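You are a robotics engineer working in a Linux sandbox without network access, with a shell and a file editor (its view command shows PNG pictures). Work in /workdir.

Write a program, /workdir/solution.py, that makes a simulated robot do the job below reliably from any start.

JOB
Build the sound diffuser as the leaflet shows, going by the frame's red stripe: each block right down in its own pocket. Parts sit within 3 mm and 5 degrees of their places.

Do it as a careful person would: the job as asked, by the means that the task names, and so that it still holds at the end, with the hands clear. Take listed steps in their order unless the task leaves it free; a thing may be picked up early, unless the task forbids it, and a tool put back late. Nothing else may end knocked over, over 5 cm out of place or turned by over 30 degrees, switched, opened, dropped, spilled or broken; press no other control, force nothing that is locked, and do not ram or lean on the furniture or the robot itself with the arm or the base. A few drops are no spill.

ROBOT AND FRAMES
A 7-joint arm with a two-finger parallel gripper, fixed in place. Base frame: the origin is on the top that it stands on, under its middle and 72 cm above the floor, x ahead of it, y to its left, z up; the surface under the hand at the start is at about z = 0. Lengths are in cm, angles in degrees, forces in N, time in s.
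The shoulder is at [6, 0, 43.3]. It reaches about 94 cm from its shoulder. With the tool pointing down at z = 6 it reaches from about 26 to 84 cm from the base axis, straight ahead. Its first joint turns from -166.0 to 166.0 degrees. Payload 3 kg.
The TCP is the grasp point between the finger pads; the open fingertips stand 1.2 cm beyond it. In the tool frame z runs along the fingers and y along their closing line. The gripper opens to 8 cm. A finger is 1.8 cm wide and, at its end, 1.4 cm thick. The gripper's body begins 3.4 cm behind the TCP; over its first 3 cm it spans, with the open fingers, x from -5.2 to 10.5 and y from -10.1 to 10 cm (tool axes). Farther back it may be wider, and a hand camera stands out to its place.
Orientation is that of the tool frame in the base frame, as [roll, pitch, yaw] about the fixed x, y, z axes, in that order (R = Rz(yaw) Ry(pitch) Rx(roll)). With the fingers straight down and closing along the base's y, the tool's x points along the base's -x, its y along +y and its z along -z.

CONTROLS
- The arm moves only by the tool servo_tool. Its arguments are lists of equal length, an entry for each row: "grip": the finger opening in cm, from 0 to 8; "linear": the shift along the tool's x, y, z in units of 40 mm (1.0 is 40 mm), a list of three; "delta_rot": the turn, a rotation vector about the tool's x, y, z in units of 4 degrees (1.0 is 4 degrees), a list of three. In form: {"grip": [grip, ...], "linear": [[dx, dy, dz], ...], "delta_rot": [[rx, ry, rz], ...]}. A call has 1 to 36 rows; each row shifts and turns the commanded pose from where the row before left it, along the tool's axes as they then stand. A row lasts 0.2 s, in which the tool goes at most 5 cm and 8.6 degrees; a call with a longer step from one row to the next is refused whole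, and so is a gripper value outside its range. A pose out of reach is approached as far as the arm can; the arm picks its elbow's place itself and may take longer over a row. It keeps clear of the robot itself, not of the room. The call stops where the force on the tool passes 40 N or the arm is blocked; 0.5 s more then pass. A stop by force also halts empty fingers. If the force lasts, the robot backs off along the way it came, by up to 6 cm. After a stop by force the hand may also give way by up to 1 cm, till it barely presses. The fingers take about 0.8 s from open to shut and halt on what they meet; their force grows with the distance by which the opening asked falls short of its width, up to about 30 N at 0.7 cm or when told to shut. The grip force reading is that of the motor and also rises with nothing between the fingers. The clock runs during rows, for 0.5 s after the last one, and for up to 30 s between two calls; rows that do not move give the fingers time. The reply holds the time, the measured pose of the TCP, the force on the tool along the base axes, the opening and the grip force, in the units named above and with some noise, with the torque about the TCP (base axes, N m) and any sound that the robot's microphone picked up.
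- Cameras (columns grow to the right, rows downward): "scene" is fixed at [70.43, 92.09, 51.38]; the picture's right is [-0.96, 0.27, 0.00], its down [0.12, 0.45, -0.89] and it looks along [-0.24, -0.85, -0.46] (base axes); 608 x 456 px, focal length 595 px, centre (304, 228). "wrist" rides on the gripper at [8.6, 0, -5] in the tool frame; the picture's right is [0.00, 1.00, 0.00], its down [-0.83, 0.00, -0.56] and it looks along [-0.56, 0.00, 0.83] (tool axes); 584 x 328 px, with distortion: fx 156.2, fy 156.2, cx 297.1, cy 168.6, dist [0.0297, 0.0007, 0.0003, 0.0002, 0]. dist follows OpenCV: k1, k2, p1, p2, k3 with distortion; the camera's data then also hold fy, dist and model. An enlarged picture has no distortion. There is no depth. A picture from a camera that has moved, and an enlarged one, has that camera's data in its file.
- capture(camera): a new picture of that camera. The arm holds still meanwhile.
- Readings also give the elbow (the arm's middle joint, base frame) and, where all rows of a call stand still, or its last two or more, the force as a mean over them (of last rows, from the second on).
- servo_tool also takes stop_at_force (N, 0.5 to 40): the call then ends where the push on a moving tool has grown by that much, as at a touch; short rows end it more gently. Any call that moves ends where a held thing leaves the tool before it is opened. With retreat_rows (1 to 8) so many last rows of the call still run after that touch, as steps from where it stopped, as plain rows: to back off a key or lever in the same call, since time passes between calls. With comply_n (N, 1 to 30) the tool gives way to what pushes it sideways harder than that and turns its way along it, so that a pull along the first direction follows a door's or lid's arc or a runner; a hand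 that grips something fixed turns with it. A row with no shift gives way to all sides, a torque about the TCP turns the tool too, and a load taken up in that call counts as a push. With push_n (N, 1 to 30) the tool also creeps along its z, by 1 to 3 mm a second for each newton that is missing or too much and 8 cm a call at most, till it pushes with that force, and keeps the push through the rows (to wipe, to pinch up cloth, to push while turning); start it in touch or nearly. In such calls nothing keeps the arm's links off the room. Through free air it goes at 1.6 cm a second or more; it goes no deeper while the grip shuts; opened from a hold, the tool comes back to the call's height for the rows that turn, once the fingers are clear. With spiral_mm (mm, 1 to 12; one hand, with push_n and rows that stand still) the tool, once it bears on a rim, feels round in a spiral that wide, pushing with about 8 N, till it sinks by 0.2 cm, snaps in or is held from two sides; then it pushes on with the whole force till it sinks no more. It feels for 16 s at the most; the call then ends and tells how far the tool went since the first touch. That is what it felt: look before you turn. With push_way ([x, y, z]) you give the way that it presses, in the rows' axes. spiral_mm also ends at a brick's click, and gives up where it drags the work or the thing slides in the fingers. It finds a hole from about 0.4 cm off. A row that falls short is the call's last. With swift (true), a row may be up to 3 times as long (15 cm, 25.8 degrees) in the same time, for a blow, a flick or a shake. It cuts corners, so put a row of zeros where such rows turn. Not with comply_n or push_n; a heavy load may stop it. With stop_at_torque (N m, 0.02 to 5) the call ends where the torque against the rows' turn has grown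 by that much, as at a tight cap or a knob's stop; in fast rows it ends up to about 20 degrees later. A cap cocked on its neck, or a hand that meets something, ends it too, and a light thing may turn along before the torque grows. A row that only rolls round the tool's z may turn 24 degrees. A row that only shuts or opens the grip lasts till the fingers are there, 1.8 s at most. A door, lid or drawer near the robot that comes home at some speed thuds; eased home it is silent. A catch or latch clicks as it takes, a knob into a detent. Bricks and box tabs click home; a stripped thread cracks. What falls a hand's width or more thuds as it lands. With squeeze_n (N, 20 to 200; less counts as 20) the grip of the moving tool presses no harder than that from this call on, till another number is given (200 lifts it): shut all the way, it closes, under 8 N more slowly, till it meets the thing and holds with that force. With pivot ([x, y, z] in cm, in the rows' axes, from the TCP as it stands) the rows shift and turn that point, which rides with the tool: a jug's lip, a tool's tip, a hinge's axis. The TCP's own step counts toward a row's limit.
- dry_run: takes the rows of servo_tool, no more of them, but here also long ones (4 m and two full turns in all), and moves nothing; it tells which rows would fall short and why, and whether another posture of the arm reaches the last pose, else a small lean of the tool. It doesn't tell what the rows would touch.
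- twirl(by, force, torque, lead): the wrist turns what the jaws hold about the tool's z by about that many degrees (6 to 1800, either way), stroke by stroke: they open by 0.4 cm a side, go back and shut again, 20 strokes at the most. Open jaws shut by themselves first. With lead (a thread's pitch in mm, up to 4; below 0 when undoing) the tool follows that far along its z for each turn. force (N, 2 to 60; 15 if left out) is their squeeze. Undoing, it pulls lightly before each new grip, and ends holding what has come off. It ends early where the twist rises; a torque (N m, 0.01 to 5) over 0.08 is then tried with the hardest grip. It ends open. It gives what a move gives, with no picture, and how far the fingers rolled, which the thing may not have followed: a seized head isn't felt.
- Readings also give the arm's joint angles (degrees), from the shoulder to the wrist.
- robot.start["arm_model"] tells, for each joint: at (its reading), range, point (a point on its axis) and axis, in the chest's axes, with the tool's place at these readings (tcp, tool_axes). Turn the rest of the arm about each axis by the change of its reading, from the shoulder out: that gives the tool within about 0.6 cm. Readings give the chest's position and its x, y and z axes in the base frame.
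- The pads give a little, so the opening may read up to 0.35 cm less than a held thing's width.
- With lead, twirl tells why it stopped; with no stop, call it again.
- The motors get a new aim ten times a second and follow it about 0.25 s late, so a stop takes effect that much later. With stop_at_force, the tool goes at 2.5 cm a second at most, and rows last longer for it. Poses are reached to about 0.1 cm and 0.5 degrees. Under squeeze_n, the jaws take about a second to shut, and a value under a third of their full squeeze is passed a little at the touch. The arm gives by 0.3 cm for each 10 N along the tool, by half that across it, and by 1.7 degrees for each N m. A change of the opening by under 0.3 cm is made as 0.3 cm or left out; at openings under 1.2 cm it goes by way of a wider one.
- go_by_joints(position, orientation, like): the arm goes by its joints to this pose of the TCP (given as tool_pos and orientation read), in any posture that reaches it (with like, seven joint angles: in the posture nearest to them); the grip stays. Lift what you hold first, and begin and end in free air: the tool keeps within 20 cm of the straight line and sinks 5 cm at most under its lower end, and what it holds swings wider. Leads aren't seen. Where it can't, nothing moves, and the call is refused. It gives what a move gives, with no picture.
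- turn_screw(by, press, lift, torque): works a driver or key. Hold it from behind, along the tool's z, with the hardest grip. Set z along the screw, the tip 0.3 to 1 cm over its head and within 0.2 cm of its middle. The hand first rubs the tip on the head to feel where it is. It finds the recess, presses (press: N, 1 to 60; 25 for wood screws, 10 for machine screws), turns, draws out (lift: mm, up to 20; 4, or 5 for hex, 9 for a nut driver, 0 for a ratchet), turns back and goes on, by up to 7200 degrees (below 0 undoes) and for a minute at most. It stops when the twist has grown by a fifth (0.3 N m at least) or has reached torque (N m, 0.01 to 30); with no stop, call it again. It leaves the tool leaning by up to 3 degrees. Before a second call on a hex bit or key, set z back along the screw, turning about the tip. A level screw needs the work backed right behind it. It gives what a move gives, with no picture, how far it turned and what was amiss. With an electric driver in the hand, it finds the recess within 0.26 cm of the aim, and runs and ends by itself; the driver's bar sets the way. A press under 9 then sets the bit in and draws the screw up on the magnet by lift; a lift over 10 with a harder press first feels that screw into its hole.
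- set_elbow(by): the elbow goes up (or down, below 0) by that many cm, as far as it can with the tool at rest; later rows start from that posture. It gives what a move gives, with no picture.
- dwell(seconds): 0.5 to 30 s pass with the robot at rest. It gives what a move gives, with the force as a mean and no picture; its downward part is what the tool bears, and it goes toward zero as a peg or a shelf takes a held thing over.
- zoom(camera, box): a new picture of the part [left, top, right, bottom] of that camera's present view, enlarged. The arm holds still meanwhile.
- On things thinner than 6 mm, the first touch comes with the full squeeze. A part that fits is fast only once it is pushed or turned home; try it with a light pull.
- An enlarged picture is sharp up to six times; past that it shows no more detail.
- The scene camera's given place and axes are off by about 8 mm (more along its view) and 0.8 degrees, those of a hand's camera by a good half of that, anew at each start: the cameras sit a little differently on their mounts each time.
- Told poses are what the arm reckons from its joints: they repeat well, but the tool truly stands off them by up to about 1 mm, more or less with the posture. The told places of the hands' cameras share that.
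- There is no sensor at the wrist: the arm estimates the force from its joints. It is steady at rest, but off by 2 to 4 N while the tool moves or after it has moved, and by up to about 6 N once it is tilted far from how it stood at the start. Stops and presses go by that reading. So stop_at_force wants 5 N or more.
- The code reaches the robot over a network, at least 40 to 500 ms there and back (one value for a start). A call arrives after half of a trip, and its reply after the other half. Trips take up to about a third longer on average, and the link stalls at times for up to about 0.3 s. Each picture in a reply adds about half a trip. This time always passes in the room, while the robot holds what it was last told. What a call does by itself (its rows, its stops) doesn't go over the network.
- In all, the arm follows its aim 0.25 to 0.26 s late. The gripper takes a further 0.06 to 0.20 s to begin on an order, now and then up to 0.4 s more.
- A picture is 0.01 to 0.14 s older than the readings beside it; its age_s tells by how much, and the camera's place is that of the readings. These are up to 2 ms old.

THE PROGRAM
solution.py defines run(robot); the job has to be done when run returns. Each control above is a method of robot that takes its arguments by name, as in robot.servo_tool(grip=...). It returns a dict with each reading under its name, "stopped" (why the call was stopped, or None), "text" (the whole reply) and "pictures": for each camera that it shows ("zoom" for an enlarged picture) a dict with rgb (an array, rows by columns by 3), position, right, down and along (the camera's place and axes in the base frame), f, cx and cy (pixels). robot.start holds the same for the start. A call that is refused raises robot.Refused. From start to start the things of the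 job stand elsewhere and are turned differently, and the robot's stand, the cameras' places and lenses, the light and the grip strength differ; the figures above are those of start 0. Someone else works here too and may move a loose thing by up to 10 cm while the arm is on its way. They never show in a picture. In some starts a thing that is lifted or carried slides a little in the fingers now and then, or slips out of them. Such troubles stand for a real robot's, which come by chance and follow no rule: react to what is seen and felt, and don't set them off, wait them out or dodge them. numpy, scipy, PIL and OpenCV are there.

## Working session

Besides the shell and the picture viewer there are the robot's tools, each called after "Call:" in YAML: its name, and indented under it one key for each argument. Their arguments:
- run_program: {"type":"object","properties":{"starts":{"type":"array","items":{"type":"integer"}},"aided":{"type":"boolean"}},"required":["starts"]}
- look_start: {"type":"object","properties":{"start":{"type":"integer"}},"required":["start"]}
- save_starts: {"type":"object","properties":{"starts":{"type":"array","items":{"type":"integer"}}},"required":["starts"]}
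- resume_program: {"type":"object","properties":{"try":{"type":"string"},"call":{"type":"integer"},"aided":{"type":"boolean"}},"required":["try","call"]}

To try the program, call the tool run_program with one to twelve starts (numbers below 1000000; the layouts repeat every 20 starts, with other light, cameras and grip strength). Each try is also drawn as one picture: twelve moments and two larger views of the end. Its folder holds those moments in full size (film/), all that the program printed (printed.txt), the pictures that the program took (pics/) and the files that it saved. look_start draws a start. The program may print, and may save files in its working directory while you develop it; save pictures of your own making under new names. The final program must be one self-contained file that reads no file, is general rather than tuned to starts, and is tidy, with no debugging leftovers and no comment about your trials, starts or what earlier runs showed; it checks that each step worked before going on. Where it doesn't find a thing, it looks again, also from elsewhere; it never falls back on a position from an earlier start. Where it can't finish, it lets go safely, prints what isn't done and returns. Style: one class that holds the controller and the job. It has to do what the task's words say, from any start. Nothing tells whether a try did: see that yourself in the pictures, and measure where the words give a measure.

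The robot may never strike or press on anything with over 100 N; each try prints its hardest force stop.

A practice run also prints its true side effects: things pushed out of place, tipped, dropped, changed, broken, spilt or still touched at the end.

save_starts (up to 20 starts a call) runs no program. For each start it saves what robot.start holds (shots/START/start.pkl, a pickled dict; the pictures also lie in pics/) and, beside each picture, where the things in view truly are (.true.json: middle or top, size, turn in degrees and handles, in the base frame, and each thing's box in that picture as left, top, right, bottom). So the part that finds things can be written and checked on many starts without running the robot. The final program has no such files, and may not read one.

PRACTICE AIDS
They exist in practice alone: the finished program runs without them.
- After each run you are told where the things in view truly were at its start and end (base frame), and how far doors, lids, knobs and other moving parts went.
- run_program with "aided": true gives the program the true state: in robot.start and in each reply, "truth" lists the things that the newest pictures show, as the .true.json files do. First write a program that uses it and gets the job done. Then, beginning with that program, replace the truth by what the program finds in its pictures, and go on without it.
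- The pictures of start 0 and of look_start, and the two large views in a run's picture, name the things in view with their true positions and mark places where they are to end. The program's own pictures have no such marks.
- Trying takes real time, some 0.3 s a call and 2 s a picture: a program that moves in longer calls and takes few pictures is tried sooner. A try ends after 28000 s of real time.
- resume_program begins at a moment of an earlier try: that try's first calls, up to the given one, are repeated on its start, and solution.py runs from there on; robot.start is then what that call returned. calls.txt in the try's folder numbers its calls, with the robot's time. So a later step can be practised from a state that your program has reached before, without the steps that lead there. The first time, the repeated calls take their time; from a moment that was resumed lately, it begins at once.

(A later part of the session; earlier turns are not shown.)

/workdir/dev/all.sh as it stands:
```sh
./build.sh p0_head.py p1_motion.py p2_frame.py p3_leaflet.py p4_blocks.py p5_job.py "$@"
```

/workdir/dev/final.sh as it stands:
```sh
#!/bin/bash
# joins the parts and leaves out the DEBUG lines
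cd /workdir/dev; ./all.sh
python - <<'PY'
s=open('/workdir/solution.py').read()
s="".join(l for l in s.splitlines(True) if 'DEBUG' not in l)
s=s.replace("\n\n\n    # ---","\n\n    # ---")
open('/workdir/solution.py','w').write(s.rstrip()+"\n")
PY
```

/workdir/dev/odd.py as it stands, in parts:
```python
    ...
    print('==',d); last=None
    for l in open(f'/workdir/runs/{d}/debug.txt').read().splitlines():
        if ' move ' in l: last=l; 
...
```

```bash
cd /workdir; for s in 67 73; do grep -B7 -A2 "spiral" runs/027_start$s/debug.txt | grep -v elbow | cut -c1-200; echo; done; echo; grep -c "  spiral" runs/01[2-7]_*/debug.txt runs/027*/debug.txt | sed 's/runs\///;s/\/debug.txt//' | tr '\n' ' '; echo; grep -h "  spiral" runs/01[2-7]_*/debug.txt | cut -c1-150 | head -30; sed -n '/def insert/,/^    def park/p' dev/p5_job.py
```

```text
  left [-0.02 -0.   -0.09] 0.98
699.8 move orange [64.9 37.   3.5] to (3, 3) lean [ 0. -0.] cost 0.0
  refined [-0.04 -0.03 -0.01] 0.91 []
  down False [-0.01  0.05 -0.1 ] [-0.  -0.  -0.2]
  in hand [-0.08  0.02  0.01] [ 0.1 -0.7 -0.1] [0.98 0.98]
  frame [56.97 19.48] -134.61 0.89
  insert [0.05 0.06 0.72] [-0.9, -0.5, -0.2] [0.03, -0.16, 0.12] True
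  spiral [-0.18 -0.01 -0.01] [-0.12  0.13  0.01] None
  left [-0.09 -0.06  0.01] 1.0
746.4 move orange [46.3 33.   2.2] to (0, 3) lean [-0. -0.] cost 0.6

719.3 move orange [65.4 36.3  3.5] to (1, 0) lean [-0. -0.] cost 0.0
  refined [ 0.06  0.01 -0.01] 1.0 []
  down False [ 0.09 -0.03 -0.09] [ 0.5 -0.  -0.3]
  in hand [-0.06  0.02  0.01] [ 0.  -0.4  0. ] [0.99 0.99]
  frame [56.84 19.43] -135.03 0.96
  insert [ 0.03 -0.06  0.78] [-0.5, 0.5, -1.4] [-0.02, 0.07, -0.17] True
  !! 349 servo_tool stopped in row 10: it sank and bears again, or is held from two sides; the commanded pose is now the measured one [] [64.05, 23.83, 5.4] [18.7, 50.9, 3.4, 102.7, -4.6, 27.2, -112.2
  spiral [-0.03  0.28  0.05] [-0.22 -0.17 -0.05] stopped in row 10: it sank and bears again, or is held from two sides; the commanded pose is now the measured one
  left [0.03 0.04 0.15] 0.61
761.1 move orange [34.6 -3.   3.5] to (0, 3) lean [10. 10.] cost 1.1


012_start10:0 012_start11:0 012_start5:0 012_start6:0 014_start12:0 014_start13:1 014_start14:1 014_start16:1 014_start17:5 014_start19:1 015_start20:4 015_start21:5 015_start22:1 015_start29:0 015_start35:0 016_start40:0 016_start41:0 016_start49:1 016_start55:2 017_start42:0 017_start43:2 017_start44:1 017_start47:0 017_start48:0 017_start58:2 027_start61:3 027_start64:1 027_start67:1 027_start73:1 
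  spiral [-0.14 -0.22  0.02] [-0.05 -0.25 -0.03] stopped in row 10: it sank and bears again, or is held from two sides; the commanded pose is now the 
  spiral [ 0.02  0.03 -0.01] [-0.01 -0.04  0.01] stopped in row 10: it sank and bears again, or is held from two sides; the commanded pose is now the 
  spiral [-0.13 -0.17  0.04] [ 0.02  0.21 -0.04] stopped in row 10: it sank and bears again, or is held from two sides; the commanded pose is now the 
  spiral [-0.2   0.27 -0.1 ] [-0.33 -0.05  0.1 ] None
  spiral [ 0.35 -0.09  0.11] [-0.16 -0.31 -0.14] stopped in row 10: it sank and bears again, or is held from two sides; the commanded pose is now the 
  spiral [-0.24  0.35  0.03] [-0.42 -0.08 -0.03] stopped in row 10: it sank and bears again, or is held from two sides; the commanded pose is now the 
  spiral [-0.09  0.   -0.07] [-0.06  0.06  0.07] stopped in row 10: it sank and bears again, or is held from two sides; the commanded pose is now the 
  spiral [-0.09  0.08 -0.07] [-0.12  0.01  0.07] stopped in row 10: it sank and bears again, or is held from two sides; the commanded pose is now the 
  spiral [0.23 0.08 0.34] [-0.22 -0.1  -0.34] None
  spiral [-0.03  0.06  0.02] [-0.07 -0.02 -0.02] stopped in row 10: it sank and bears again, or is held from two sides; the commanded pose is now the 
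  spiral [-0.13  0.3   0.04] [ 0.3   0.11 -0.04] stopped in row 10: it sank and bears again, or is held from two sides; the commanded pose is now the 
  spiral [-0.07 -0.   -0.02] [-0.05  0.05  0.02] stopped in row 10: it sank and bears again, or is held from two sides; the commanded pose is now the 
  spiral [-0.02  0.04 -0.06] [-0.04 -0.01  0.06] stopped in row 10: it sank and bears again, or is held from two sides; the commanded pose is now the 
  spiral [-0.04  0.13 -0.13] [0.09 0.06 0.14] None
  spiral [-0.11 -0.01 -0.03] [-0.07  0.09  0.03] stopped in row 10: it sank and bears again, or is held from two sides; the commanded pose is now the 
  spiral [-0.01  0.09 -0.05] [-0.07 -0.05  0.05] stopped in row 9: it sank and bears again, or is held from two sides; the commanded pose is now the m
  spiral [-0.03 -0.03 -0.27] [ 0.   -0.05  0.27] None
  spiral [-0.04  0.05 -0.02] [-0.06 -0.01  0.02] stopped in row 10: it sank and bears again, or is held from two sides; the commanded pose is now the 
  spiral [-0.06  0.01 -0.03] [-0.05  0.04  0.03] stopped in row 10: it sank and bears again, or is held from two sides; the commanded pose is now the 
  spiral [-0.06 -0.14  0.1 ] [ 0.17 -0.06 -0.04] stopped in row 10: it sank and bears again, or is held from two sides; the commanded pose is now the 
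  spiral [-0.03 -0.19 -0.07] [-0.11 -0.15  0.07] None
  spiral [ 0.    0.11 -0.  ] [-0.08 -0.08  0.  ] stopped in row 10: it sank and bears again, or is held from two sides; the commanded pose is now the 
  spiral [-0.1  -0.11 -0.02] [0.01 0.15 0.02] None
  spiral [ 0.1  -0.01  0.02] [-0.06 -0.08 -0.03] stopped in row 10: it sank and bears again, or is held from two sides; the commanded pose is now the 
  spiral [ 0.04 -0.43  0.02] [-0.33 -0.28 -0.03] stopped in row 10: it sank and bears again, or is held from two sides; the commanded pose is now the 
  spiral [ 0.01 -0.03 -0.11] [0.01 0.01 0.11] stopped in row 9: it sank and bears again, or is held from two sides; the commanded pose is now the meas
  spiral [-0.04  0.03 -0.07] [-0.04  0.01  0.08] stopped in row 10: it sank and bears again, or is held from two sides; the commanded pose is now the 
    def insert(self, move):
        """Lowers the block into its pocket, feeling round if it meets the rim. Tells whether it is down."""
        for _ in range(2):
            goal = self.aim(move)
            if goal is None:
                return False
            height = self.tool[2, 3] - goal[2, 3]
            if not self.feel_to(raised(goal, height - 0.8), raised(goal, FRAME_TOP + 0.8)):
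                self.feel_to(raised(goal, FRAME_TOP + 0.3), raised(goal, -1.0), step=0.2)
            if DEBUG: print("  insert", (self.tool[:3, 3] - goal[:3, 3]).round(2), self.reading["ft_force"], self.reading["ft_torque"], bool(self.reading["stopped"]))
            if self.holding() and 0.25 < self.tool[2, 3] - goal[2, 3] < FRAME_TOP + 0.4:
                self.follow([self.tool] * 10, push_n=10, push_way=self.downward(), spiral_mm=3)
                if DEBUG: print("  spiral", (self.tool[:3, 3] - goal[:3, 3]).round(2), (inv(goal) @ self.tool)[:3, 3].round(2), self.reading["stopped"])
            if not self.holding():
                return False
            if self.tool[2, 3] - goal[2, 3] < 0.3:
                return True
        return False

    def park(self, move):
```

```bash
cd /workdir/dev; ./final.sh; python lint.py | grep -v undefined; cd /workdir; python -c "import solution; print('ok')"; grep -n "open(\|pickle\|DEBUG\|truth\|swing_up\|shows_top" solution.py; cp solution.py dev/final_v2.py; md5sum solution.py; diff dev/final_v1.py solution.py | grep -c '^[<>]'
```

```text
unused top run
no doc __init__
no doc measure
ok
5c2d7489d06c8c0ab819f68324e9e786  solution.py
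78
```

Call:
run_program:
  starts: [120,121,122,124,125,127,128,129,131,132]

```text
start 120: the program ran to its end; ended at 910 s after 386 calls; force stops 0; side effects: none; picture: runs/028_start120/film.png
truly, at the start (base frame, cm): teal diffuser block middle [75.8, 18.9, 4.5], turned -140.0 degrees; cream diffuser block middle [40.7, -6.5, 2.5], turned -133.0 degrees; brown diffuser block middle [66.2, 28.6, 5.5], turned -137.0 degrees; orange diffuser block middle [76.7, 28.0, 3.5], turned -94.0 degrees; teal diffuser block middle [66.2, 38.2, 4.5], turned -134.0 degrees; orange diffuser block middle [31.1, -6.5, 3.5], turned -138.0 degrees; brown diffuser block middle [34.3, -13.5, 5.5], turned 108.0 degrees; teal diffuser block middle [40.7, 3.1, 4.5], turned -135.0 degrees; cream diffuser block middle [31.1, 3.1, 2.5], turned -139.0 degrees; brown diffuser block middle [71.0, 43.0, 5.5], turned -132.0 degrees; cream diffuser block middle [71.0, 33.4, 2.5], turned -136.0 degrees; teal diffuser block middle [45.5, -1.7, 4.5], turned -140.0 degrees; cream diffuser block middle [35.9, 7.9, 2.5], turned -133.0 degrees; orange diffuser block middle [26.3, -1.7, 3.5], turned -137.0 degrees; cream diffuser block middle [71.0, 23.8, 2.5], turned -130.0 degrees; orange diffuser block middle [61.4, 33.4, 3.5], turned -134.0 degrees
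truly, at the end (base frame, cm): teal diffuser block middle [51.9, 17.3, 5.4], turned -134.0 degrees; cream diffuser block middle [49.1, 8.9, 3.4], turned -134.0 degrees; brown diffuser block middle [49.0, 20.2, 6.4], turned -134.0 degrees; orange diffuser block middle [54.8, 8.9, 4.4], turned -135.0 degrees; teal diffuser block middle [63.2, 17.5, 5.4], turned 136.0 degrees; orange diffuser block middle [46.3, 17.3, 4.4], turned -134.0 degrees; brown diffuser block middle [57.6, 17.4, 6.4], turned 136.0 degrees; teal diffuser block middle [52.0, 6.0, 5.4], turned -134.0 degrees; cream diffuser block middle [49.1, 14.5, 3.4], turned -135.0 degrees; brown diffuser block middle [57.5, 23.1, 6.4], turned -134.0 degrees; cream diffuser block middle [54.6, 25.9, 3.4], turned -134.0 degrees; teal diffuser block middle [52.0, 11.7, 5.4], turned -134.0 degrees; cream diffuser block middle [60.4, 14.6, 3.4], turned -135.0 degrees; orange diffuser block middle [46.3, 11.6, 4.4], turned -135.0 degrees; cream diffuser block middle [54.7, 20.2, 3.4], turned -134.0 degrees; orange diffuser block middle [60.4, 20.2, 4.4], turned -134.0 degrees
The diffuser is built.

start 121: the program ran to its end; ended at 859 s after 395 calls; force stops 0; side effects: none; picture: runs/028_start121/film.png
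truly, at the start (base frame, cm): teal diffuser block middle [75.8, 18.9, 4.5], turned -140.0 degrees; cream diffuser block middle [40.7, -6.5, 2.5], turned -133.0 degrees; brown diffuser block middle [66.2, 28.6, 5.5], turned -137.0 degrees; orange diffuser block middle [75.8, 28.6, 3.5], turned -130.0 degrees; teal diffuser block middle [66.2, 38.2, 4.5], turned -134.0 degrees; orange diffuser block middle [31.1, -6.5, 3.5], turned -138.0 degrees; brown diffuser block middle [35.9, -11.3, 5.5], turned -131.0 degrees; teal diffuser block middle [40.7, 3.1, 4.5], turned -135.0 degrees; cream diffuser block middle [31.1, 3.1, 2.5], turned -139.0 degrees; brown diffuser block middle [71.0, 43.0, 5.5], turned -132.0 degrees; cream diffuser block middle [71.0, 33.4, 2.5], turned -136.0 degrees; teal diffuser block middle [45.5, -1.7, 4.5], turned -140.0 degrees; cream diffuser block middle [35.9, 7.9, 2.5], turned -133.0 degrees; orange diffuser block middle [26.3, -1.7, 3.5], turned -137.0 degrees; cream diffuser block middle [71.0, 23.8, 2.5], turned -130.0 degrees; orange diffuser block middle [61.4, 33.4, 3.5], turned -134.0 degrees
truly, at the end (base frame, cm): teal diffuser block middle [51.9, 17.2, 5.4], turned -135.0 degrees; cream diffuser block middle [54.7, 20.1, 3.4], turned -45.0 degrees; brown diffuser block middle [49.0, 20.1, 6.4], turned -134.0 degrees; orange diffuser block middle [60.4, 20.2, 4.4], turned -134.0 degrees; teal diffuser block middle [51.9, 6.0, 5.4], turned -135.0 degrees; orange diffuser block middle [46.3, 11.6, 4.4], turned -135.0 degrees; brown diffuser block middle [57.6, 11.7, 6.4], turned -135.0 degrees; teal diffuser block middle [51.9, 11.7, 5.4], turned -135.0 degrees; cream diffuser block middle [49.1, 14.5, 3.4], turned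 -135.0 degrees; brown diffuser block middle [57.6, 23.0, 6.4], turned -135.0 degrees; cream diffuser block middle [49.1, 8.8, 3.4], turned -44.0 degrees; teal diffuser block middle [63.2, 17.3, 5.4], turned -135.0 degrees; cream diffuser block middle [60.3, 14.5, 3.4], turned -135.0 degrees; orange diffuser block middle [51.9, 22.9, 4.4], turned -135.0 degrees; cream diffuser block middle [54.7, 25.8, 3.4], turned -135.0 degrees; orange diffuser block middle [46.3, 17.3, 4.4], turned -45.0 degrees
The diffuser is built.

start 122: the program ran to its end; ended at 931 s after 414 calls; force stops 0; side effects: none; picture: runs/028_start122/film.png
truly, at the start (base frame, cm): teal diffuser block middle [79.3, 22.5, 4.5], turned -140.0 degrees; cream diffuser block middle [44.3, -3.0, 2.5], turned -133.0 degrees; brown diffuser block middle [69.7, 32.1, 5.5], turned -137.0 degrees; orange diffuser block middle [79.3, 32.1, 3.5], turned -130.0 degrees; teal diffuser block middle [69.7, 41.7, 4.5], turned -134.0 degrees; orange diffuser block middle [34.6, -3.0, 3.5], turned -138.0 degrees; brown diffuser block middle [40.7, -12.5, 5.5], turned -20.0 degrees; teal diffuser block middle [44.3, 6.6, 4.5], turned -135.0 degrees; cream diffuser block middle [34.6, 6.6, 2.5], turned -139.0 degrees; brown diffuser block middle [74.5, 46.5, 5.5], turned -132.0 degrees; cream diffuser block middle [74.5, 36.9, 2.5], turned -136.0 degrees; teal diffuser block middle [49.1, 1.8, 4.5], turned -140.0 degrees; cream diffuser block middle [39.5, 11.5, 2.5], turned -133.0 degrees; orange diffuser block middle [29.8, 1.8, 3.5], turned -137.0 degrees; cream diffuser block middle [74.5, 27.3, 2.5], turned -130.0 degrees; orange diffuser block middle [64.9, 36.9, 3.5],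 turned -134.0 degrees
truly, at the end (base frame, cm): teal diffuser block middle [66.8, 20.9, 5.4], turned 136.0 degrees; cream diffuser block middle [63.9, 18.1, 3.4], turned -134.0 degrees; brown diffuser block middle [52.5, 23.7, 6.4], turned -135.0 degrees; orange diffuser block middle [55.3, 26.5, 4.4], turned -134.0 degrees; teal diffuser block middle [55.5, 20.9, 5.4], turned -135.0 degrees; orange diffuser block middle [63.8, 23.7, 4.4], turned -134.0 degrees; brown diffuser block middle [61.0, 26.5, 6.4], turned 46.0 degrees; teal diffuser block middle [55.4, 9.5, 5.4], turned -135.0 degrees; cream diffuser block middle [52.6, 18.0, 3.4], turned -135.0 degrees; brown diffuser block middle [61.0, 15.2, 6.4], turned -135.0 degrees; cream diffuser block middle [52.7, 12.4, 3.4], turned 135.0 degrees; teal diffuser block middle [55.4, 15.2, 5.4], turned -134.0 degrees; cream diffuser block middle [58.2, 23.7, 3.4], turned -135.0 degrees; orange diffuser block middle [49.7, 15.1, 4.4], turned -135.0 degrees; cream diffuser block middle [58.2, 29.4, 3.4], turned -44.0 degrees; orange diffuser block middle [49.7, 20.8, 4.4], turned -135.0 degrees
The diffuser is built.

start 124: the program ran to its end; ended at 881 s after 391 calls; force stops 0; side effects: none; picture: runs/028_start124/film.png
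truly, at the start (base frame, cm): teal diffuser block middle [79.3, 22.5, 4.5], turned -140.0 degrees; cream diffuser block middle [44.3, -3.0, 2.5], turned -133.0 degrees; brown diffuser block middle [69.7, 32.1, 5.5], turned -137.0 degrees; orange diffuser block middle [79.3, 32.1, 3.5], turned -130.0 degrees; teal diffuser block middle [69.7, 41.7, 4.5], turned -134.0 degrees; orange diffuser block middle [34.6, -3.0, 3.5], turned -138.0 degrees; brown diffuser block middle [38.8, -14.1, 5.5], turned 65.0 degrees; teal diffuser block middle [44.3, 6.6, 4.5], turned -135.0 degrees; cream diffuser block middle [34.6, 6.6, 2.5], turned -139.0 degrees; brown diffuser block middle [74.5, 46.5, 5.5], turned -132.0 degrees; cream diffuser block middle [74.5, 36.9, 2.5], turned -136.0 degrees; teal diffuser block middle [49.1, 1.8, 4.5], turned -140.0 degrees; cream diffuser block middle [39.5, 11.5, 2.5], turned -133.0 degrees; orange diffuser block middle [29.8, 1.8, 3.5], turned -137.0 degrees; cream diffuser block middle [74.5, 27.3, 2.5], turned -130.0 degrees; orange diffuser block middle [64.9, 36.9, 3.5], turned -134.0 degrees
truly, at the end (base frame, cm): teal diffuser block middle [66.8, 20.9, 5.4], turned 135.0 degrees; cream diffuser block middle [52.7, 12.3, 3.4], turned -135.0 degrees; brown diffuser block middle [52.7, 23.6, 6.4], turned -135.0 degrees; orange diffuser block middle [55.4, 26.5, 4.4], turned -135.0 degrees; teal diffuser block middle [55.5, 20.8, 5.4], turned -135.0 degrees; orange diffuser block middle [63.9, 23.7, 4.4], turned -135.0 degrees; brown diffuser block middle [61.1, 20.8, 6.4], turned 135.0 degrees; teal diffuser block middle [55.5, 15.2, 5.4], turned -135.0 degrees; cream diffuser block middle [52.7, 18.1, 3.4], turned -135.0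 degrees; brown diffuser block middle [61.2, 15.2, 6.4], turned -135.0 degrees; cream diffuser block middle [58.3, 29.3, 3.4], turned -135.0 degrees; teal diffuser block middle [55.5, 9.5, 5.4], turned -135.0 degrees; cream diffuser block middle [58.3, 23.7, 3.4], turned -135.0 degrees; orange diffuser block middle [49.8, 15.2, 4.4], turned -135.0 degrees; cream diffuser block middle [64.0, 18.0, 3.4], turned -135.0 degrees; orange diffuser block middle [49.8, 20.8, 4.4], turned -135.0 degrees
The diffuser is built.

start 125: the program ran to its end; ended at 1058 s after 457 calls; force stops 0; side effects: none; picture: runs/028_start125/film.png
truly, at the start (base frame, cm): teal diffuser block middle [79.3, 22.5, 4.5], turned -140.0 degrees; cream diffuser block middle [44.3, -3.0, 2.5], turned -133.0 degrees; brown diffuser block middle [69.7, 32.1, 5.5], turned -137.0 degrees; orange diffuser block middle [80.3, 31.9, 3.5], turned 4.0 degrees; teal diffuser block middle [69.7, 41.7, 4.5], turned -134.0 degrees; orange diffuser block middle [34.6, -3.0, 3.5], turned -138.0 degrees; brown diffuser block middle [39.5, -7.8, 5.5], turned -131.0 degrees; teal diffuser block middle [44.3, 6.6, 4.5], turned -135.0 degrees; cream diffuser block middle [34.6, 6.6, 2.5], turned -139.0 degrees; brown diffuser block middle [74.5, 46.5, 5.5], turned -132.0 degrees; cream diffuser block middle [74.5, 36.9, 2.5], turned -136.0 degrees; teal diffuser block middle [49.1, 1.8, 4.5], turned -140.0 degrees; cream diffuser block middle [39.5, 11.5, 2.5], turned -133.0 degrees; orange diffuser block middle [29.8, 1.8, 3.5], turned -137.0 degrees; cream diffuser block middle [74.5, 27.3, 2.5], turned -130.0 degrees; orange diffuser block middle [64.9, 36.9, 3.5], turned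 -134.0 degrees
truly, at the end (base frame, cm): teal diffuser block middle [55.5, 20.9, 5.4], turned -135.0 degrees; cream diffuser block middle [58.3, 29.4, 3.4], turned -136.0 degrees; brown diffuser block middle [61.1, 26.6, 6.4], turned -135.0 degrees; orange diffuser block middle [55.5, 26.5, 4.4], turned -46.0 degrees; teal diffuser block middle [55.5, 9.6, 5.4], turned -135.0 degrees; orange diffuser block middle [58.3, 12.5, 4.4], turned -135.0 degrees; brown diffuser block middle [61.2, 15.2, 6.4], turned -135.0 degrees; teal diffuser block middle [66.9, 20.9, 5.4], turned 45.0 degrees; cream diffuser block middle [63.9, 18.1, 3.4], turned -135.0 degrees; brown diffuser block middle [61.1, 20.9, 6.4], turned 135.0 degrees; cream diffuser block middle [52.7, 12.4, 3.4], turned -45.0 degrees; teal diffuser block middle [47.0, 18.1, 5.4], turned -135.0 degrees; cream diffuser block middle [58.4, 23.7, 3.4], turned -135.0 degrees; orange diffuser block middle [64.0, 23.7, 4.4], turned -135.0 degrees; cream diffuser block middle [52.7, 18.1, 3.4], turned -135.0 degrees; orange diffuser block middle [49.9, 21.0, 4.4], turned -135.0 degrees
The diffuser is built.

start 127: the program ran to its end; ended at 1048 s after 446 calls; force stops 0; side effects: none; picture: runs/028_start127/film.png
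truly, at the start (base frame, cm): teal diffuser block middle [79.3, 22.5, 4.5], turned -140.0 degrees; cream diffuser block middle [44.3, -3.0, 2.5], turned -133.0 degrees; brown diffuser block middle [69.7, 32.1, 5.5], turned -137.0 degrees; orange diffuser block middle [79.3, 32.1, 3.5], turned -130.0 degrees; teal diffuser block middle [69.5, 43.1, 4.5], turned 66.0 degrees; orange diffuser block middle [34.6, -3.0, 3.5], turned -138.0 degrees; brown diffuser block middle [38.0, -14.0, 5.5], turned 86.0 degrees; teal diffuser block middle [44.3, 6.6, 4.5], turned -135.0 degrees; cream diffuser block middle [34.6, 6.6, 2.5], turned -139.0 degrees; brown diffuser block middle [74.5, 46.5, 5.5], turned -132.0 degrees; cream diffuser block middle [74.5, 36.9, 2.5], turned -136.0 degrees; teal diffuser block middle [49.1, 1.8, 4.5], turned -140.0 degrees; cream diffuser block middle [39.5, 11.5, 2.5], turned -133.0 degrees; orange diffuser block middle [29.8, 1.8, 3.5], turned -137.0 degrees; cream diffuser block middle [74.5, 27.3, 2.5], turned -130.0 degrees; orange diffuser block middle [64.9, 36.9, 3.5], turned -134.0 degrees
truly, at the end (base frame, cm): teal diffuser block middle [55.4, 20.9, 5.4], turned -135.0 degrees; cream diffuser block middle [64.0, 18.1, 3.4], turned -135.0 degrees; brown diffuser block middle [61.1, 26.5, 6.4], turned -135.0 degrees; orange diffuser block middle [55.5, 26.5, 4.4], turned -134.0 degrees; teal diffuser block middle [66.8, 20.9, 5.4], turned 135.0 degrees; orange diffuser block middle [63.9, 23.8, 4.4], turned -135.0 degrees; brown diffuser block middle [61.1, 20.9, 6.4], turned -45.0 degrees; teal diffuser block middle [55.5, 15.2, 5.4], turned -135.0 degrees; cream diffuser block middle [52.7, 18.1, 3.4], turned -135.0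 degrees; brown diffuser block middle [61.2, 15.2, 6.4], turned 135.0 degrees; cream diffuser block middle [52.7, 12.5, 3.4], turned 135.0 degrees; teal diffuser block middle [55.5, 9.6, 5.4], turned -135.0 degrees; cream diffuser block middle [58.3, 23.7, 3.4], turned -135.0 degrees; orange diffuser block middle [49.8, 15.2, 4.4], turned -135.0 degrees; cream diffuser block middle [58.3, 29.4, 3.4], turned -135.0 degrees; orange diffuser block middle [49.9, 20.9, 4.4], turned -135.0 degrees
The diffuser is built.

start 128: the program ran to its end; ended at 1282 s after 543 calls; force stops 0; side effects: none; picture: runs/028_start128/film.png
truly, at the start (base frame, cm): teal diffuser block middle [79.3, 22.5, 4.5], turned -140.0 degrees; cream diffuser block middle [44.3, -3.0, 2.5], turned -133.0 degrees; brown diffuser block middle [69.7, 32.1, 5.5], turned -137.0 degrees; orange diffuser block middle [79.3, 32.1, 3.5], turned -130.0 degrees; teal diffuser block middle [69.7, 41.7, 4.5], turned -134.0 degrees; orange diffuser block middle [34.6, -3.0, 3.5], turned -138.0 degrees; brown diffuser block middle [37.6, -12.0, 5.5], turned 122.0 degrees; teal diffuser block middle [44.3, 6.6, 4.5], turned -135.0 degrees; cream diffuser block middle [34.6, 6.6, 2.5], turned -139.0 degrees; brown diffuser block middle [74.5, 46.5, 5.5], turned -132.0 degrees; cream diffuser block middle [74.5, 36.9, 2.5], turned -136.0 degrees; teal diffuser block middle [49.1, 1.8, 4.5], turned -140.0 degrees; cream diffuser block middle [39.5, 11.5, 2.5], turned -133.0 degrees; orange diffuser block middle [29.8, 1.8, 3.5], turned -137.0 degrees; cream diffuser block middle [74.5, 27.3, 2.5], turned -130.0 degrees; orange diffuser block middle [64.9, 36.9, 3.5], turned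 -134.0 degrees
truly, at the end (base frame, cm): teal diffuser block middle [55.6, 9.6, 5.4], turned -44.0 degrees; brown diffuser block middle [52.7, 23.8, 6.4], turned -135.0 degrees; orange diffuser block middle [55.5, 26.6, 4.4], turned -134.0 degrees; teal diffuser block middle [55.5, 21.0, 5.4], turned -135.0 degrees; orange diffuser block middle [64.0, 23.9, 4.4], turned -135.0 degrees; brown diffuser block middle [61.2, 15.3, 6.4], turned 135.0 degrees; teal diffuser block middle [66.8, 21.0, 5.4], turned -134.0 degrees; cream diffuser block middle [52.7, 18.1, 3.4], turned -135.0 degrees; brown diffuser block middle [61.2, 21.0, 6.4], turned -135.0 degrees; cream diffuser block middle [52.8, 12.5, 3.4], turned 135.0 degrees; teal diffuser block middle [55.5, 15.3, 5.4], turned -135.0 degrees; cream diffuser block middle [58.3, 23.8, 3.4], turned -135.0 degrees; orange diffuser block middle [49.9, 15.2, 4.4], turned -135.0 degrees; cream diffuser block middle [58.3, 29.5, 3.4], turned -45.0 degrees; orange diffuser block middle [49.8, 20.9, 4.4], turned -134.0 degrees; brown diffuser block middle [61.1, 26.6, 6.4], turned 136.0 degrees
The diffuser is built.

start 129: the program ran to its end; ended at 1023 s after 419 calls; force stops 0; side effects: none; picture: runs/028_start129/film.png
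truly, at the start (base frame, cm): teal diffuser block middle [75.8, 19.0, 4.5], turned -140.0 degrees; cream diffuser block middle [40.7, -6.5, 2.5], turned -133.0 degrees; brown diffuser block middle [66.2, 28.6, 5.5], turned -137.0 degrees; orange diffuser block middle [75.8, 28.6, 3.5], turned -130.0 degrees; teal diffuser block middle [66.2, 38.2, 4.5], turned -134.0 degrees; orange diffuser block middle [31.1, -6.5, 3.5], turned -138.0 degrees; brown diffuser block middle [34.9, -13.6, 5.5], turned 112.0 degrees; teal diffuser block middle [40.7, 3.1, 4.5], turned -135.0 degrees; cream diffuser block middle [31.1, 3.1, 2.5], turned -139.0 degrees; brown diffuser block middle [71.0, 43.0, 5.5], turned -132.0 degrees; cream diffuser block middle [71.0, 33.4, 2.5], turned -136.0 degrees; teal diffuser block middle [45.5, -1.7, 4.5], turned -140.0 degrees; cream diffuser block middle [35.9, 7.9, 2.5], turned -133.0 degrees; orange diffuser block middle [26.3, -1.7, 3.5], turned -137.0 degrees; cream diffuser block middle [71.0, 23.8, 2.5], turned -130.0 degrees; orange diffuser block middle [61.4, 33.4, 3.5], turned -134.0 degrees
truly, at the end (base frame, cm): teal diffuser block middle [51.9, 6.0, 5.4], turned -135.0 degrees; cream diffuser block middle [49.1, 8.9, 3.4], turned -135.0 degrees; brown diffuser block middle [57.6, 23.0, 6.4], turned -45.0 degrees; orange diffuser block middle [46.2, 17.3, 4.4], turned -45.0 degrees; teal diffuser block middle [51.9, 17.3, 5.4], turned -135.0 degrees; orange diffuser block middle [46.2, 11.7, 4.4], turned -135.0 degrees; brown diffuser block middle [57.6, 11.7, 6.4], turned 136.0 degrees; teal diffuser block middle [51.9, 11.8, 5.4], turned -135.0 degrees; cream diffuser block middle [49.0, 14.5, 3.4], turned -135.0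 degrees; brown diffuser block middle [57.6, 17.4, 6.4], turned -135.0 degrees; cream diffuser block middle [54.7, 25.9, 3.4], turned -135.0 degrees; teal diffuser block middle [63.2, 17.4, 5.4], turned -135.0 degrees; cream diffuser block middle [60.4, 14.5, 3.4], turned -135.0 degrees; orange diffuser block middle [51.9, 23.1, 4.4], turned -135.0 degrees; cream diffuser block middle [54.7, 20.2, 3.4], turned -135.0 degrees; orange diffuser block middle [60.4, 20.2, 4.4], turned -135.0 degrees
The diffuser is built.

start 131: the program ran to its end; ended at 891 s after 431 calls; force stops 0; side effects: none; picture: runs/028_start131/film.png
truly, at the start (base frame, cm): teal diffuser block middle [79.3, 22.5, 4.5], turned -140.0 degrees; cream diffuser block middle [44.3, -3.0, 2.5], turned -133.0 degrees; brown diffuser block middle [69.7, 32.1, 5.5], turned -137.0 degrees; orange diffuser block middle [79.3, 32.1, 3.5], turned -130.0 degrees; teal diffuser block middle [69.7, 41.7, 4.5], turned -134.0 degrees; orange diffuser block middle [34.6, -3.0, 3.5], turned -138.0 degrees; brown diffuser block middle [41.1, -9.0, 5.5], turned 98.0 degrees; teal diffuser block middle [44.3, 6.6, 4.5], turned -135.0 degrees; cream diffuser block middle [34.6, 6.6, 2.5], turned -139.0 degrees; brown diffuser block middle [74.5, 46.5, 5.5], turned -132.0 degrees; cream diffuser block middle [74.5, 36.9, 2.5], turned -136.0 degrees; teal diffuser block middle [49.1, 1.8, 4.5], turned -140.0 degrees; cream diffuser block middle [39.5, 11.5, 2.5], turned -133.0 degrees; orange diffuser block middle [29.8, 1.8, 3.5], turned -137.0 degrees; cream diffuser block middle [74.5, 27.3, 2.5], turned -130.0 degrees; orange diffuser block middle [64.9, 36.9, 3.5], turned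 -134.0 degrees
truly, at the end (base frame, cm): teal diffuser block middle [66.9, 20.8, 5.4], turned -135.0 degrees; cream diffuser block middle [58.3, 29.3, 3.4], turned -135.0 degrees; brown diffuser block middle [52.7, 23.6, 6.4], turned -135.0 degrees; orange diffuser block middle [55.5, 26.5, 4.4], turned -135.0 degrees; teal diffuser block middle [55.6, 20.8, 5.4], turned -135.0 degrees; orange diffuser block middle [64.0, 23.7, 4.4], turned -135.0 degrees; brown diffuser block middle [61.2, 26.5, 6.4], turned 136.0 degrees; teal diffuser block middle [55.5, 9.5, 5.4], turned -135.0 degrees; cream diffuser block middle [64.0, 18.0, 3.4], turned -135.0 degrees; brown diffuser block middle [61.2, 15.2, 6.4], turned -135.0 degrees; cream diffuser block middle [52.8, 12.3, 3.4], turned 135.0 degrees; teal diffuser block middle [55.5, 15.1, 5.4], turned -135.0 degrees; cream diffuser block middle [58.4, 23.6, 3.4], turned -135.0 degrees; orange diffuser block middle [49.8, 15.1, 4.4], turned -135.0 degrees; cream diffuser block middle [52.7, 18.0, 3.4], turned -134.0 degrees; orange diffuser block middle [49.9, 20.8, 4.4], turned -135.0 degrees
The diffuser is built.

start 132: the program ran to its end; ended at 941 s after 451 calls; force stops 0; side effects: none; picture: runs/028_start132/film.png
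truly, at the start (base frame, cm): teal diffuser block middle [79.3, 22.5, 4.5], turned -140.0 degrees; cream diffuser block middle [44.3, -3.0, 2.5], turned -133.0 degrees; brown diffuser block middle [69.7, 32.1, 5.5], turned -137.0 degrees; orange diffuser block middle [79.3, 32.1, 3.5], turned -130.0 degrees; teal diffuser block middle [69.7, 41.7, 4.5], turned -134.0 degrees; orange diffuser block middle [34.6, -3.0, 3.5], turned -138.0 degrees; brown diffuser block middle [37.1, -12.8, 5.5], turned -100.0 degrees; teal diffuser block middle [44.3, 6.6, 4.5], turned -135.0 degrees; cream diffuser block middle [34.6, 6.6, 2.5], turned -139.0 degrees; brown diffuser block middle [74.5, 46.5, 5.5], turned -132.0 degrees; cream diffuser block middle [74.5, 36.9, 2.5], turned -136.0 degrees; teal diffuser block middle [49.1, 1.8, 4.5], turned -140.0 degrees; cream diffuser block middle [39.5, 11.5, 2.5], turned -133.0 degrees; orange diffuser block middle [29.8, 1.8, 3.5], turned -137.0 degrees; cream diffuser block middle [74.5, 27.3, 2.5], turned -130.0 degrees; orange diffuser block middle [64.9, 36.9, 3.5], turned -134.0 degrees
truly, at the end (base frame, cm): teal diffuser block middle [55.4, 9.5, 5.4], turned -135.0 degrees; cream diffuser block middle [52.5, 12.4, 3.4], turned -135.0 degrees; brown diffuser block middle [61.1, 26.4, 6.4], turned -135.0 degrees; orange diffuser block middle [63.9, 23.6, 4.4], turned -45.0 degrees; teal diffuser block middle [55.4, 20.8, 5.4], turned -135.0 degrees; orange diffuser block middle [49.7, 15.2, 4.4], turned -135.0 degrees; brown diffuser block middle [61.1, 20.8, 6.4], turned -45.0 degrees; teal diffuser block middle [55.4, 15.2, 5.4], turned -135.0 degrees; cream diffuser block middle [63.9, 18.0, 3.4], turned -135.0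 degrees; brown diffuser block middle [61.0, 15.1, 6.4], turned 135.0 degrees; cream diffuser block middle [58.3, 29.3, 3.4], turned -136.0 degrees; teal diffuser block middle [66.8, 20.8, 5.4], turned -46.0 degrees; cream diffuser block middle [58.3, 23.7, 3.4], turned -135.0 degrees; orange diffuser block middle [55.4, 26.5, 4.4], turned -45.0 degrees; cream diffuser block middle [52.5, 18.0, 3.4], turned -135.0 degrees; orange diffuser block middle [49.7, 20.8, 4.4], turned -135.0 degrees
The diffuser is built.
```

```bash
cd /workdir; md5sum solution.py dev/final_v2.py; ls runs | tail -15; ls runs/028_start128 | head; wc -l solution.py
```

```text
5c2d7489d06c8c0ab819f68324e9e786  solution.py
5c2d7489d06c8c0ab819f68324e9e786  dev/final_v2.py
026_start5
027_start61
027_start64
027_start67
027_start73
028_start120
028_start121
028_start122
028_start124
028_start125
028_start127
028_start128
028_start129
028_start131
028_start132
calls.txt
film
film.png
pics
printed.txt
solution.py
1542 solution.py
```

```bash
cd /workdir; cat dev/frompics.py; cat dev/pics.py
```

```text
# rebuilds a builder and its views from the pictures that a run saved
from common import *
def views_from(name):
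    d=f'/workdir/runs/{name}'
    Z=[l.split() for l in open(d+'/calls.txt') if 'zoom' in l]; F=sorted(glob.glob(d+'/pics/*_zoom.png'),key=lambda f:int(f.split('/')[-1].split('_')[0]))
    return [(int(z[0]),f) for z,f in zip(Z,F)]
def load_view(j,f,width):
    p=json.load(open(f[:-4]+'.json')); p['rgb']=cv2.imread(f)[...,::-1]; j.reading={'width':width}; return j.make_view(p)
def built(name):
    s=int(name.split('start')[1]); P=views_from(name); j=DiffuserBuilder(SimpleNamespace(start={}))
    V=[load_view(j,f,8) for c,f in P[:16]]
    c=(53.4,15.9,2.1) if s%20 in (0,1,9,15) else (56.9,19.5,2.1)
    j.frame=pose(c,turn_about(2,-135))
    seen=[(i,x) for i in range(2,12) for x in [j.find_plan(V[i])] if x]
    a,b=seen[0][1],seen[1][1]; k=seen[1][0]+1
    cal=[V[1]]+V[k:k+5]
    j.frame,ag=j.align(j.frame,j.measure_frame,cal,(1,1,2,1e-3,1e-3,3),(1.2,0.9,0.6,0.4,0.25,0.15,0.15),calibrate=True)
    rim = place(j.frame, flat_grid(np.linspace(-10, 10, 30), (8.4, 8.7), FRAME_TOP).reshape(-1, 3))
    j.white=np.median(np.vstack([sample(v.rgb, j.project(v, rim))[j.in_sight(v, rim)] for v in cal]),axis=0)
    j.plan=a.plan; j.leaflet=j.leaflet_box(a,b)
    return j,P,ag
def fill(j):
    j.blocks=[]
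    for p,k in sorted(j.plan.items(),key=lambda x:KINDS.index(x[1])):
        b=new_block(k,j.seat(p)); b.pocket=p; j.blocks.append(b)
def report(j,V,only_odd=False):
    for b in j.blocks:
        clear=j.clear_views(b,V); others=[o for o in j.blocks if o is not b]
        ev=[j.evidence(v,others) for v in clear]; nud=pose(flat_grid(*[(-0.2, 0, 0.2)] * 2).reshape(-1, 3))
        sc,sh=j.outline_scores(b.kind,nud@b.pose,clear,ev,band=.4)
        seat=b.pose; ag=j.refine(b,clear) if len(clear)>1 else -1; off=place(inv(seat),b.pose[None,:3,3])[0]; b.pose=seat
        odd=(sc.max()<.55 and sh.min()>.45) or (ag>.5 and (norm(off[:2])>.3 or abs(off[2])>.2))
        if odd or not only_odd: print(' ',b.kind,b.pocket,'clear',len(clear),'score %.2f shown %.2f agree %.2f'%(sc.max(),sh.min(),ag),off.round(2))
if __name__=='__main__':
    j,P,ag=built(sys.argv[1]); print(ag,j.frame[:3,3]); fill(j)
    V=[load_view(j,f,4.1) for c,f in P if str(c) in sys.argv[2:]]
    report(j,V)
# tiles the zoom pictures of a run between two calls
import sys,glob,cv2,numpy as np
d=f'/workdir/runs/{sys.argv[1]}'; a,b=int(sys.argv[2]),int(sys.argv[3]); cols=int(sys.argv[4]) if len(sys.argv)>4 else 4
Z=[l.split() for l in open(d+'/calls.txt') if 'zoom' in l]; F=sorted(glob.glob(d+'/pics/*_zoom.png'),key=lambda f:int(f.split('/')[-1].split('_')[0]))
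print(len(Z),len(F)); W=1600//cols; H=W*3//4; ims=[]
for z,f in zip(Z,F):
    if a<=int(z[0])<=b:
        im=cv2.imread(f); s=min(W/im.shape[1],H/im.shape[0]); im=cv2.resize(im,None,fx=s,fy=s,interpolation=cv2.INTER_AREA)
        o=np.zeros((H,W,3),np.uint8); o[:im.shape[0],:im.shape[1]]=im[:H,:W]; cv2.putText(o,f'{z[0]} {z[1]}s',(4,18),0,.6,(0,255,255),2); ims.append(o)
ims+=[np.zeros_like(ims[0])]*(-len(ims)%cols)
cv2.imwrite('/workdir/dev/tiles.png',np.vstack([np.hstack(ims[i:i+cols]) for i in range(0,len(ims),cols)]))
```

```bash
cd /workdir; for s in 120 121 122 124 125 127 128 129 131 132; do echo "== $s"; cat runs/028_start$s/printed.txt | tail -5; wc -l runs/028_start$s/calls.txt; ls runs/028_start$s/film | tr '\n' ' '; echo; done; tail -30 runs/028_start128/calls.txt
```

```text
== 120
The diffuser is built.
386 runs/028_start120/calls.txt
00_0s.png 01_43s.png 02_67s.png 03_108s.png 04_154s.png 05_204s.png 06_287s.png 07_358s.png 08_520s.png 09_720s.png 10_800s.png 11_910s.png 
== 121
The diffuser is built.
395 runs/028_start121/calls.txt
00_0s.png 01_30s.png 02_74s.png 03_102s.png 04_130s.png 05_193s.png 06_255s.png 07_365s.png 08_453s.png 09_565s.png 10_786s.png 11_859s.png 
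== 122
The diffuser is built.
414 runs/028_start122/calls.txt
00_0s.png 01_41s.png 02_71s.png 03_113s.png 04_163s.png 05_209s.png 06_300s.png 07_376s.png 08_530s.png 09_739s.png 10_822s.png 11_931s.png 
== 124
The diffuser is built.
391 runs/028_start124/calls.txt
00_0s.png 01_32s.png 02_84s.png 03_114s.png 04_146s.png 05_213s.png 06_273s.png 07_382s.png 08_474s.png 09_584s.png 10_808s.png 11_881s.png 
== 125
The diffuser is built.
457 runs/028_start125/calls.txt
00_0s.png 01_47s.png 02_78s.png 03_119s.png 04_171s.png 05_252s.png 06_321s.png 07_449s.png 08_621s.png 09_817s.png 10_908s.png 11_1058s.png 
== 127
The diffuser is built.
446 runs/028_start127/calls.txt
00_0s.png 01_43s.png 02_82s.png 03_108s.png 04_164s.png 05_242s.png 06_333s.png 07_469s.png 08_663s.png 09_782s.png 10_914s.png 11_1048s.png 
== 128
The diffuser is built.
543 runs/028_start128/calls.txt
00_0s.png 01_45s.png 02_80s.png 03_138s.png 04_206s.png 05_294s.png 06_409s.png 07_584s.png 08_765s.png 09_945s.png 10_1110s.png 11_1282s.png 
== 129
The diffuser is built.
419 runs/028_start129/calls.txt
00_0s.png 01_40s.png 02_66s.png 03_110s.png 04_163s.png 05_240s.png 06_306s.png 07_435s.png 08_611s.png 09_801s.png 10_898s.png 11_1023s.png 
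== 131
The diffuser is built.
431 runs/028_start131/calls.txt
00_0s.png 01_30s.png 02_78s.png 03_106s.png 04_152s.png 05_206s.png 06_292s.png 07_363s.png 08_513s.png 09_639s.png 10_842s.png 11_891s.png 
== 132
The diffuser is built.
451 runs/028_start132/calls.txt
00_0s.png 01_40s.png 02_68s.png 03_109s.png 04_164s.png 05_209s.png 06_296s.png 07_376s.png 08_522s.png 09_726s.png 10_806s.png 11_941s.png 
514 1208.2 s servo_tool
515 1213.1 s servo_tool
516 1213.3 s zoom
517 1213.9 s zoom
518 1218.7 s servo_tool
519 1221.3 s servo_tool
520 1239.2 s servo_tool
521 1240.7 s servo_tool
522 1242.0 s servo_tool
523 1242.3 s zoom
524 1246.4 s servo_tool
525 1246.6 s zoom
526 1247.8 s servo_tool
527 1250.9 s servo_tool
528 1252.0 s servo_tool
529 1256.8 s servo_tool
530 1257.0 s zoom
531 1257.5 s zoom
532 1262.2 s servo_tool
533 1265.6 s servo_tool
534 1266.8 s servo_tool
535 1268.1 s servo_tool
536 1268.3 s zoom
537 1272.5 s servo_tool
538 1272.7 s zoom
539 1273.9 s set_elbow
540 1277.6 s servo_tool
541 1277.8 s zoom
542 1281.5 s servo_tool
543 1281.7 s zoom
```

View /workdir/runs/028_start128/film.png

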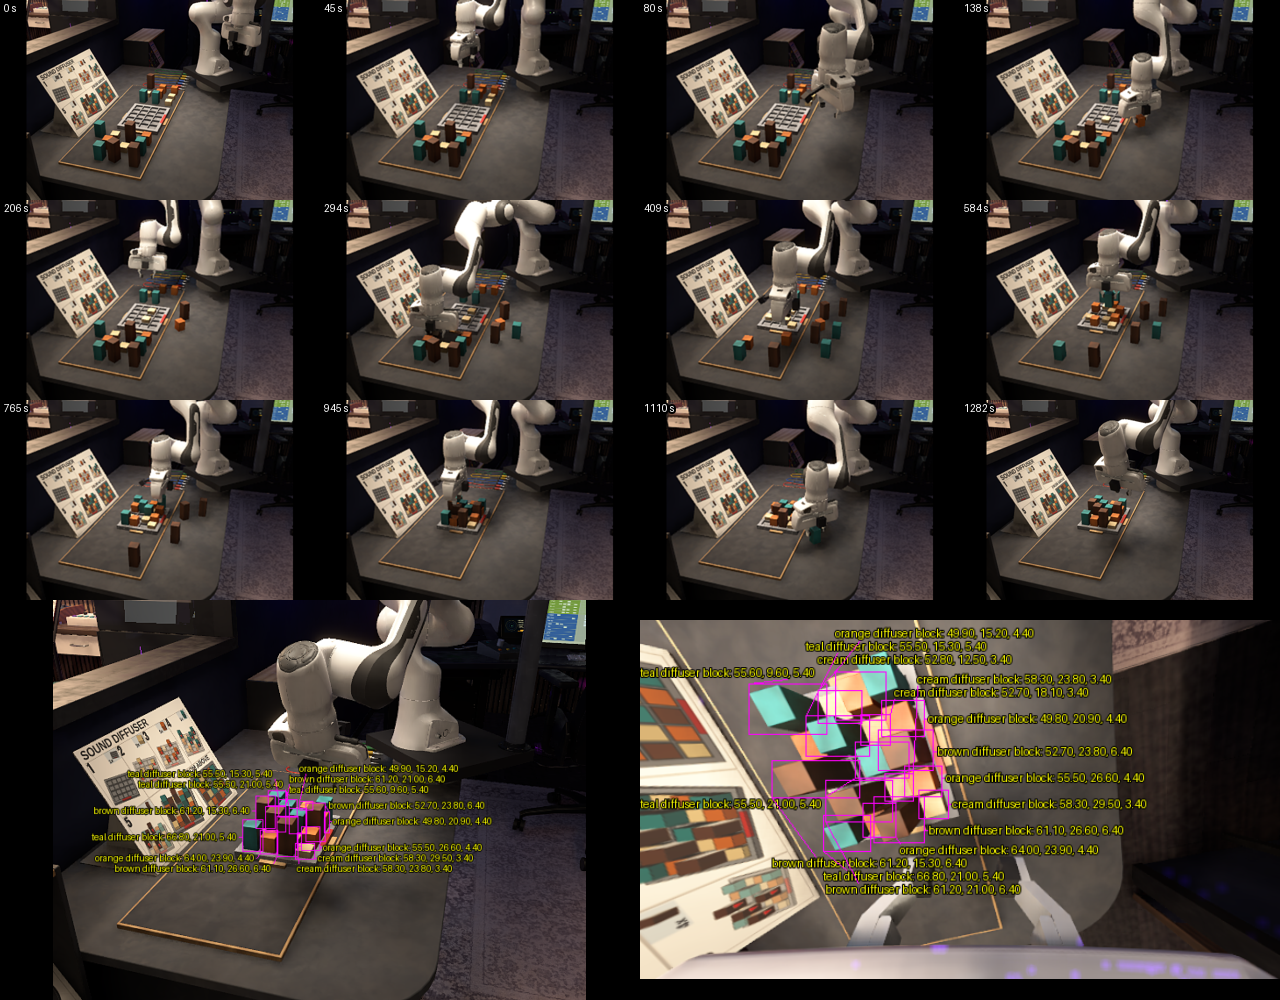

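```bash
cd /workdir/dev; sed -n 395,470p ../runs/028_start128/calls.txt | awk '{printf "%s:%s:%s  ", $1,$2,$4} END{print ""}'; python pics.py 028_start128 405 445 4
```

```text
395:925.2:servo_tool  396:928.1:servo_tool  397:929.7:servo_tool  398:934.2:servo_tool  399:934.5:zoom  400:935.0:zoom  401:939.7:servo_tool  402:942.9:servo_tool  403:944.1:servo_tool  404:945.4:servo_tool  405:945.6:zoom  406:949.5:servo_tool  407:949.7:zoom  408:953.3:servo_tool  409:953.5:zoom  410:957.4:servo_tool  411:957.6:zoom  412:970.2:servo_tool  413:971.1:servo_tool  414:971.3:zoom  415:972.5:servo_tool  416:975.5:servo_tool  417:977.1:servo_tool  418:981.6:servo_tool  419:981.8:zoom  420:987.5:servo_tool  421:990.5:servo_tool  422:991.7:servo_tool  423:993.3:servo_tool  424:993.5:zoom  425:998.5:servo_tool  426:998.7:zoom  427:1002.9:servo_tool  428:1003.1:zoom  429:1007.0:servo_tool  430:1007.2:zoom  431:1011.7:servo_tool  432:1011.9:zoom  433:1019.4:servo_tool  434:1019.5:zoom  435:1020.7:servo_tool  436:1023.9:servo_tool  437:1025.5:servo_tool  438:1030.8:servo_tool  439:1031.1:zoom  440:1036.0:servo_tool  441:1039.1:servo_tool  442:1040.2:servo_tool  443:1041.9:servo_tool  444:1042.1:zoom  445:1048.7:servo_tool  446:1048.9:zoom  447:1050.1:servo_tool  448:1052.8:servo_tool  449:1054.1:servo_tool  450:1059.3:servo_tool  451:1059.5:zoom  452:1064.2:servo_tool  453:1067.6:servo_tool  454:1068.9:servo_tool  455:1070.5:servo_tool  456:1070.7:zoom  457:1075.2:servo_tool  458:1075.4:zoom  459:1076.6:servo_tool  460:1080.9:servo_tool  461:1082.2:servo_tool  462:1085.4:servo_tool  463:1085.6:zoom  464:1086.1:zoom  465:1090.7:servo_tool  466:1093.7:servo_tool  467:1095.4:servo_tool  468:1097.1:servo_tool  469:1097.3:zoom  470:1104.9:servo_tool  
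163 163
```

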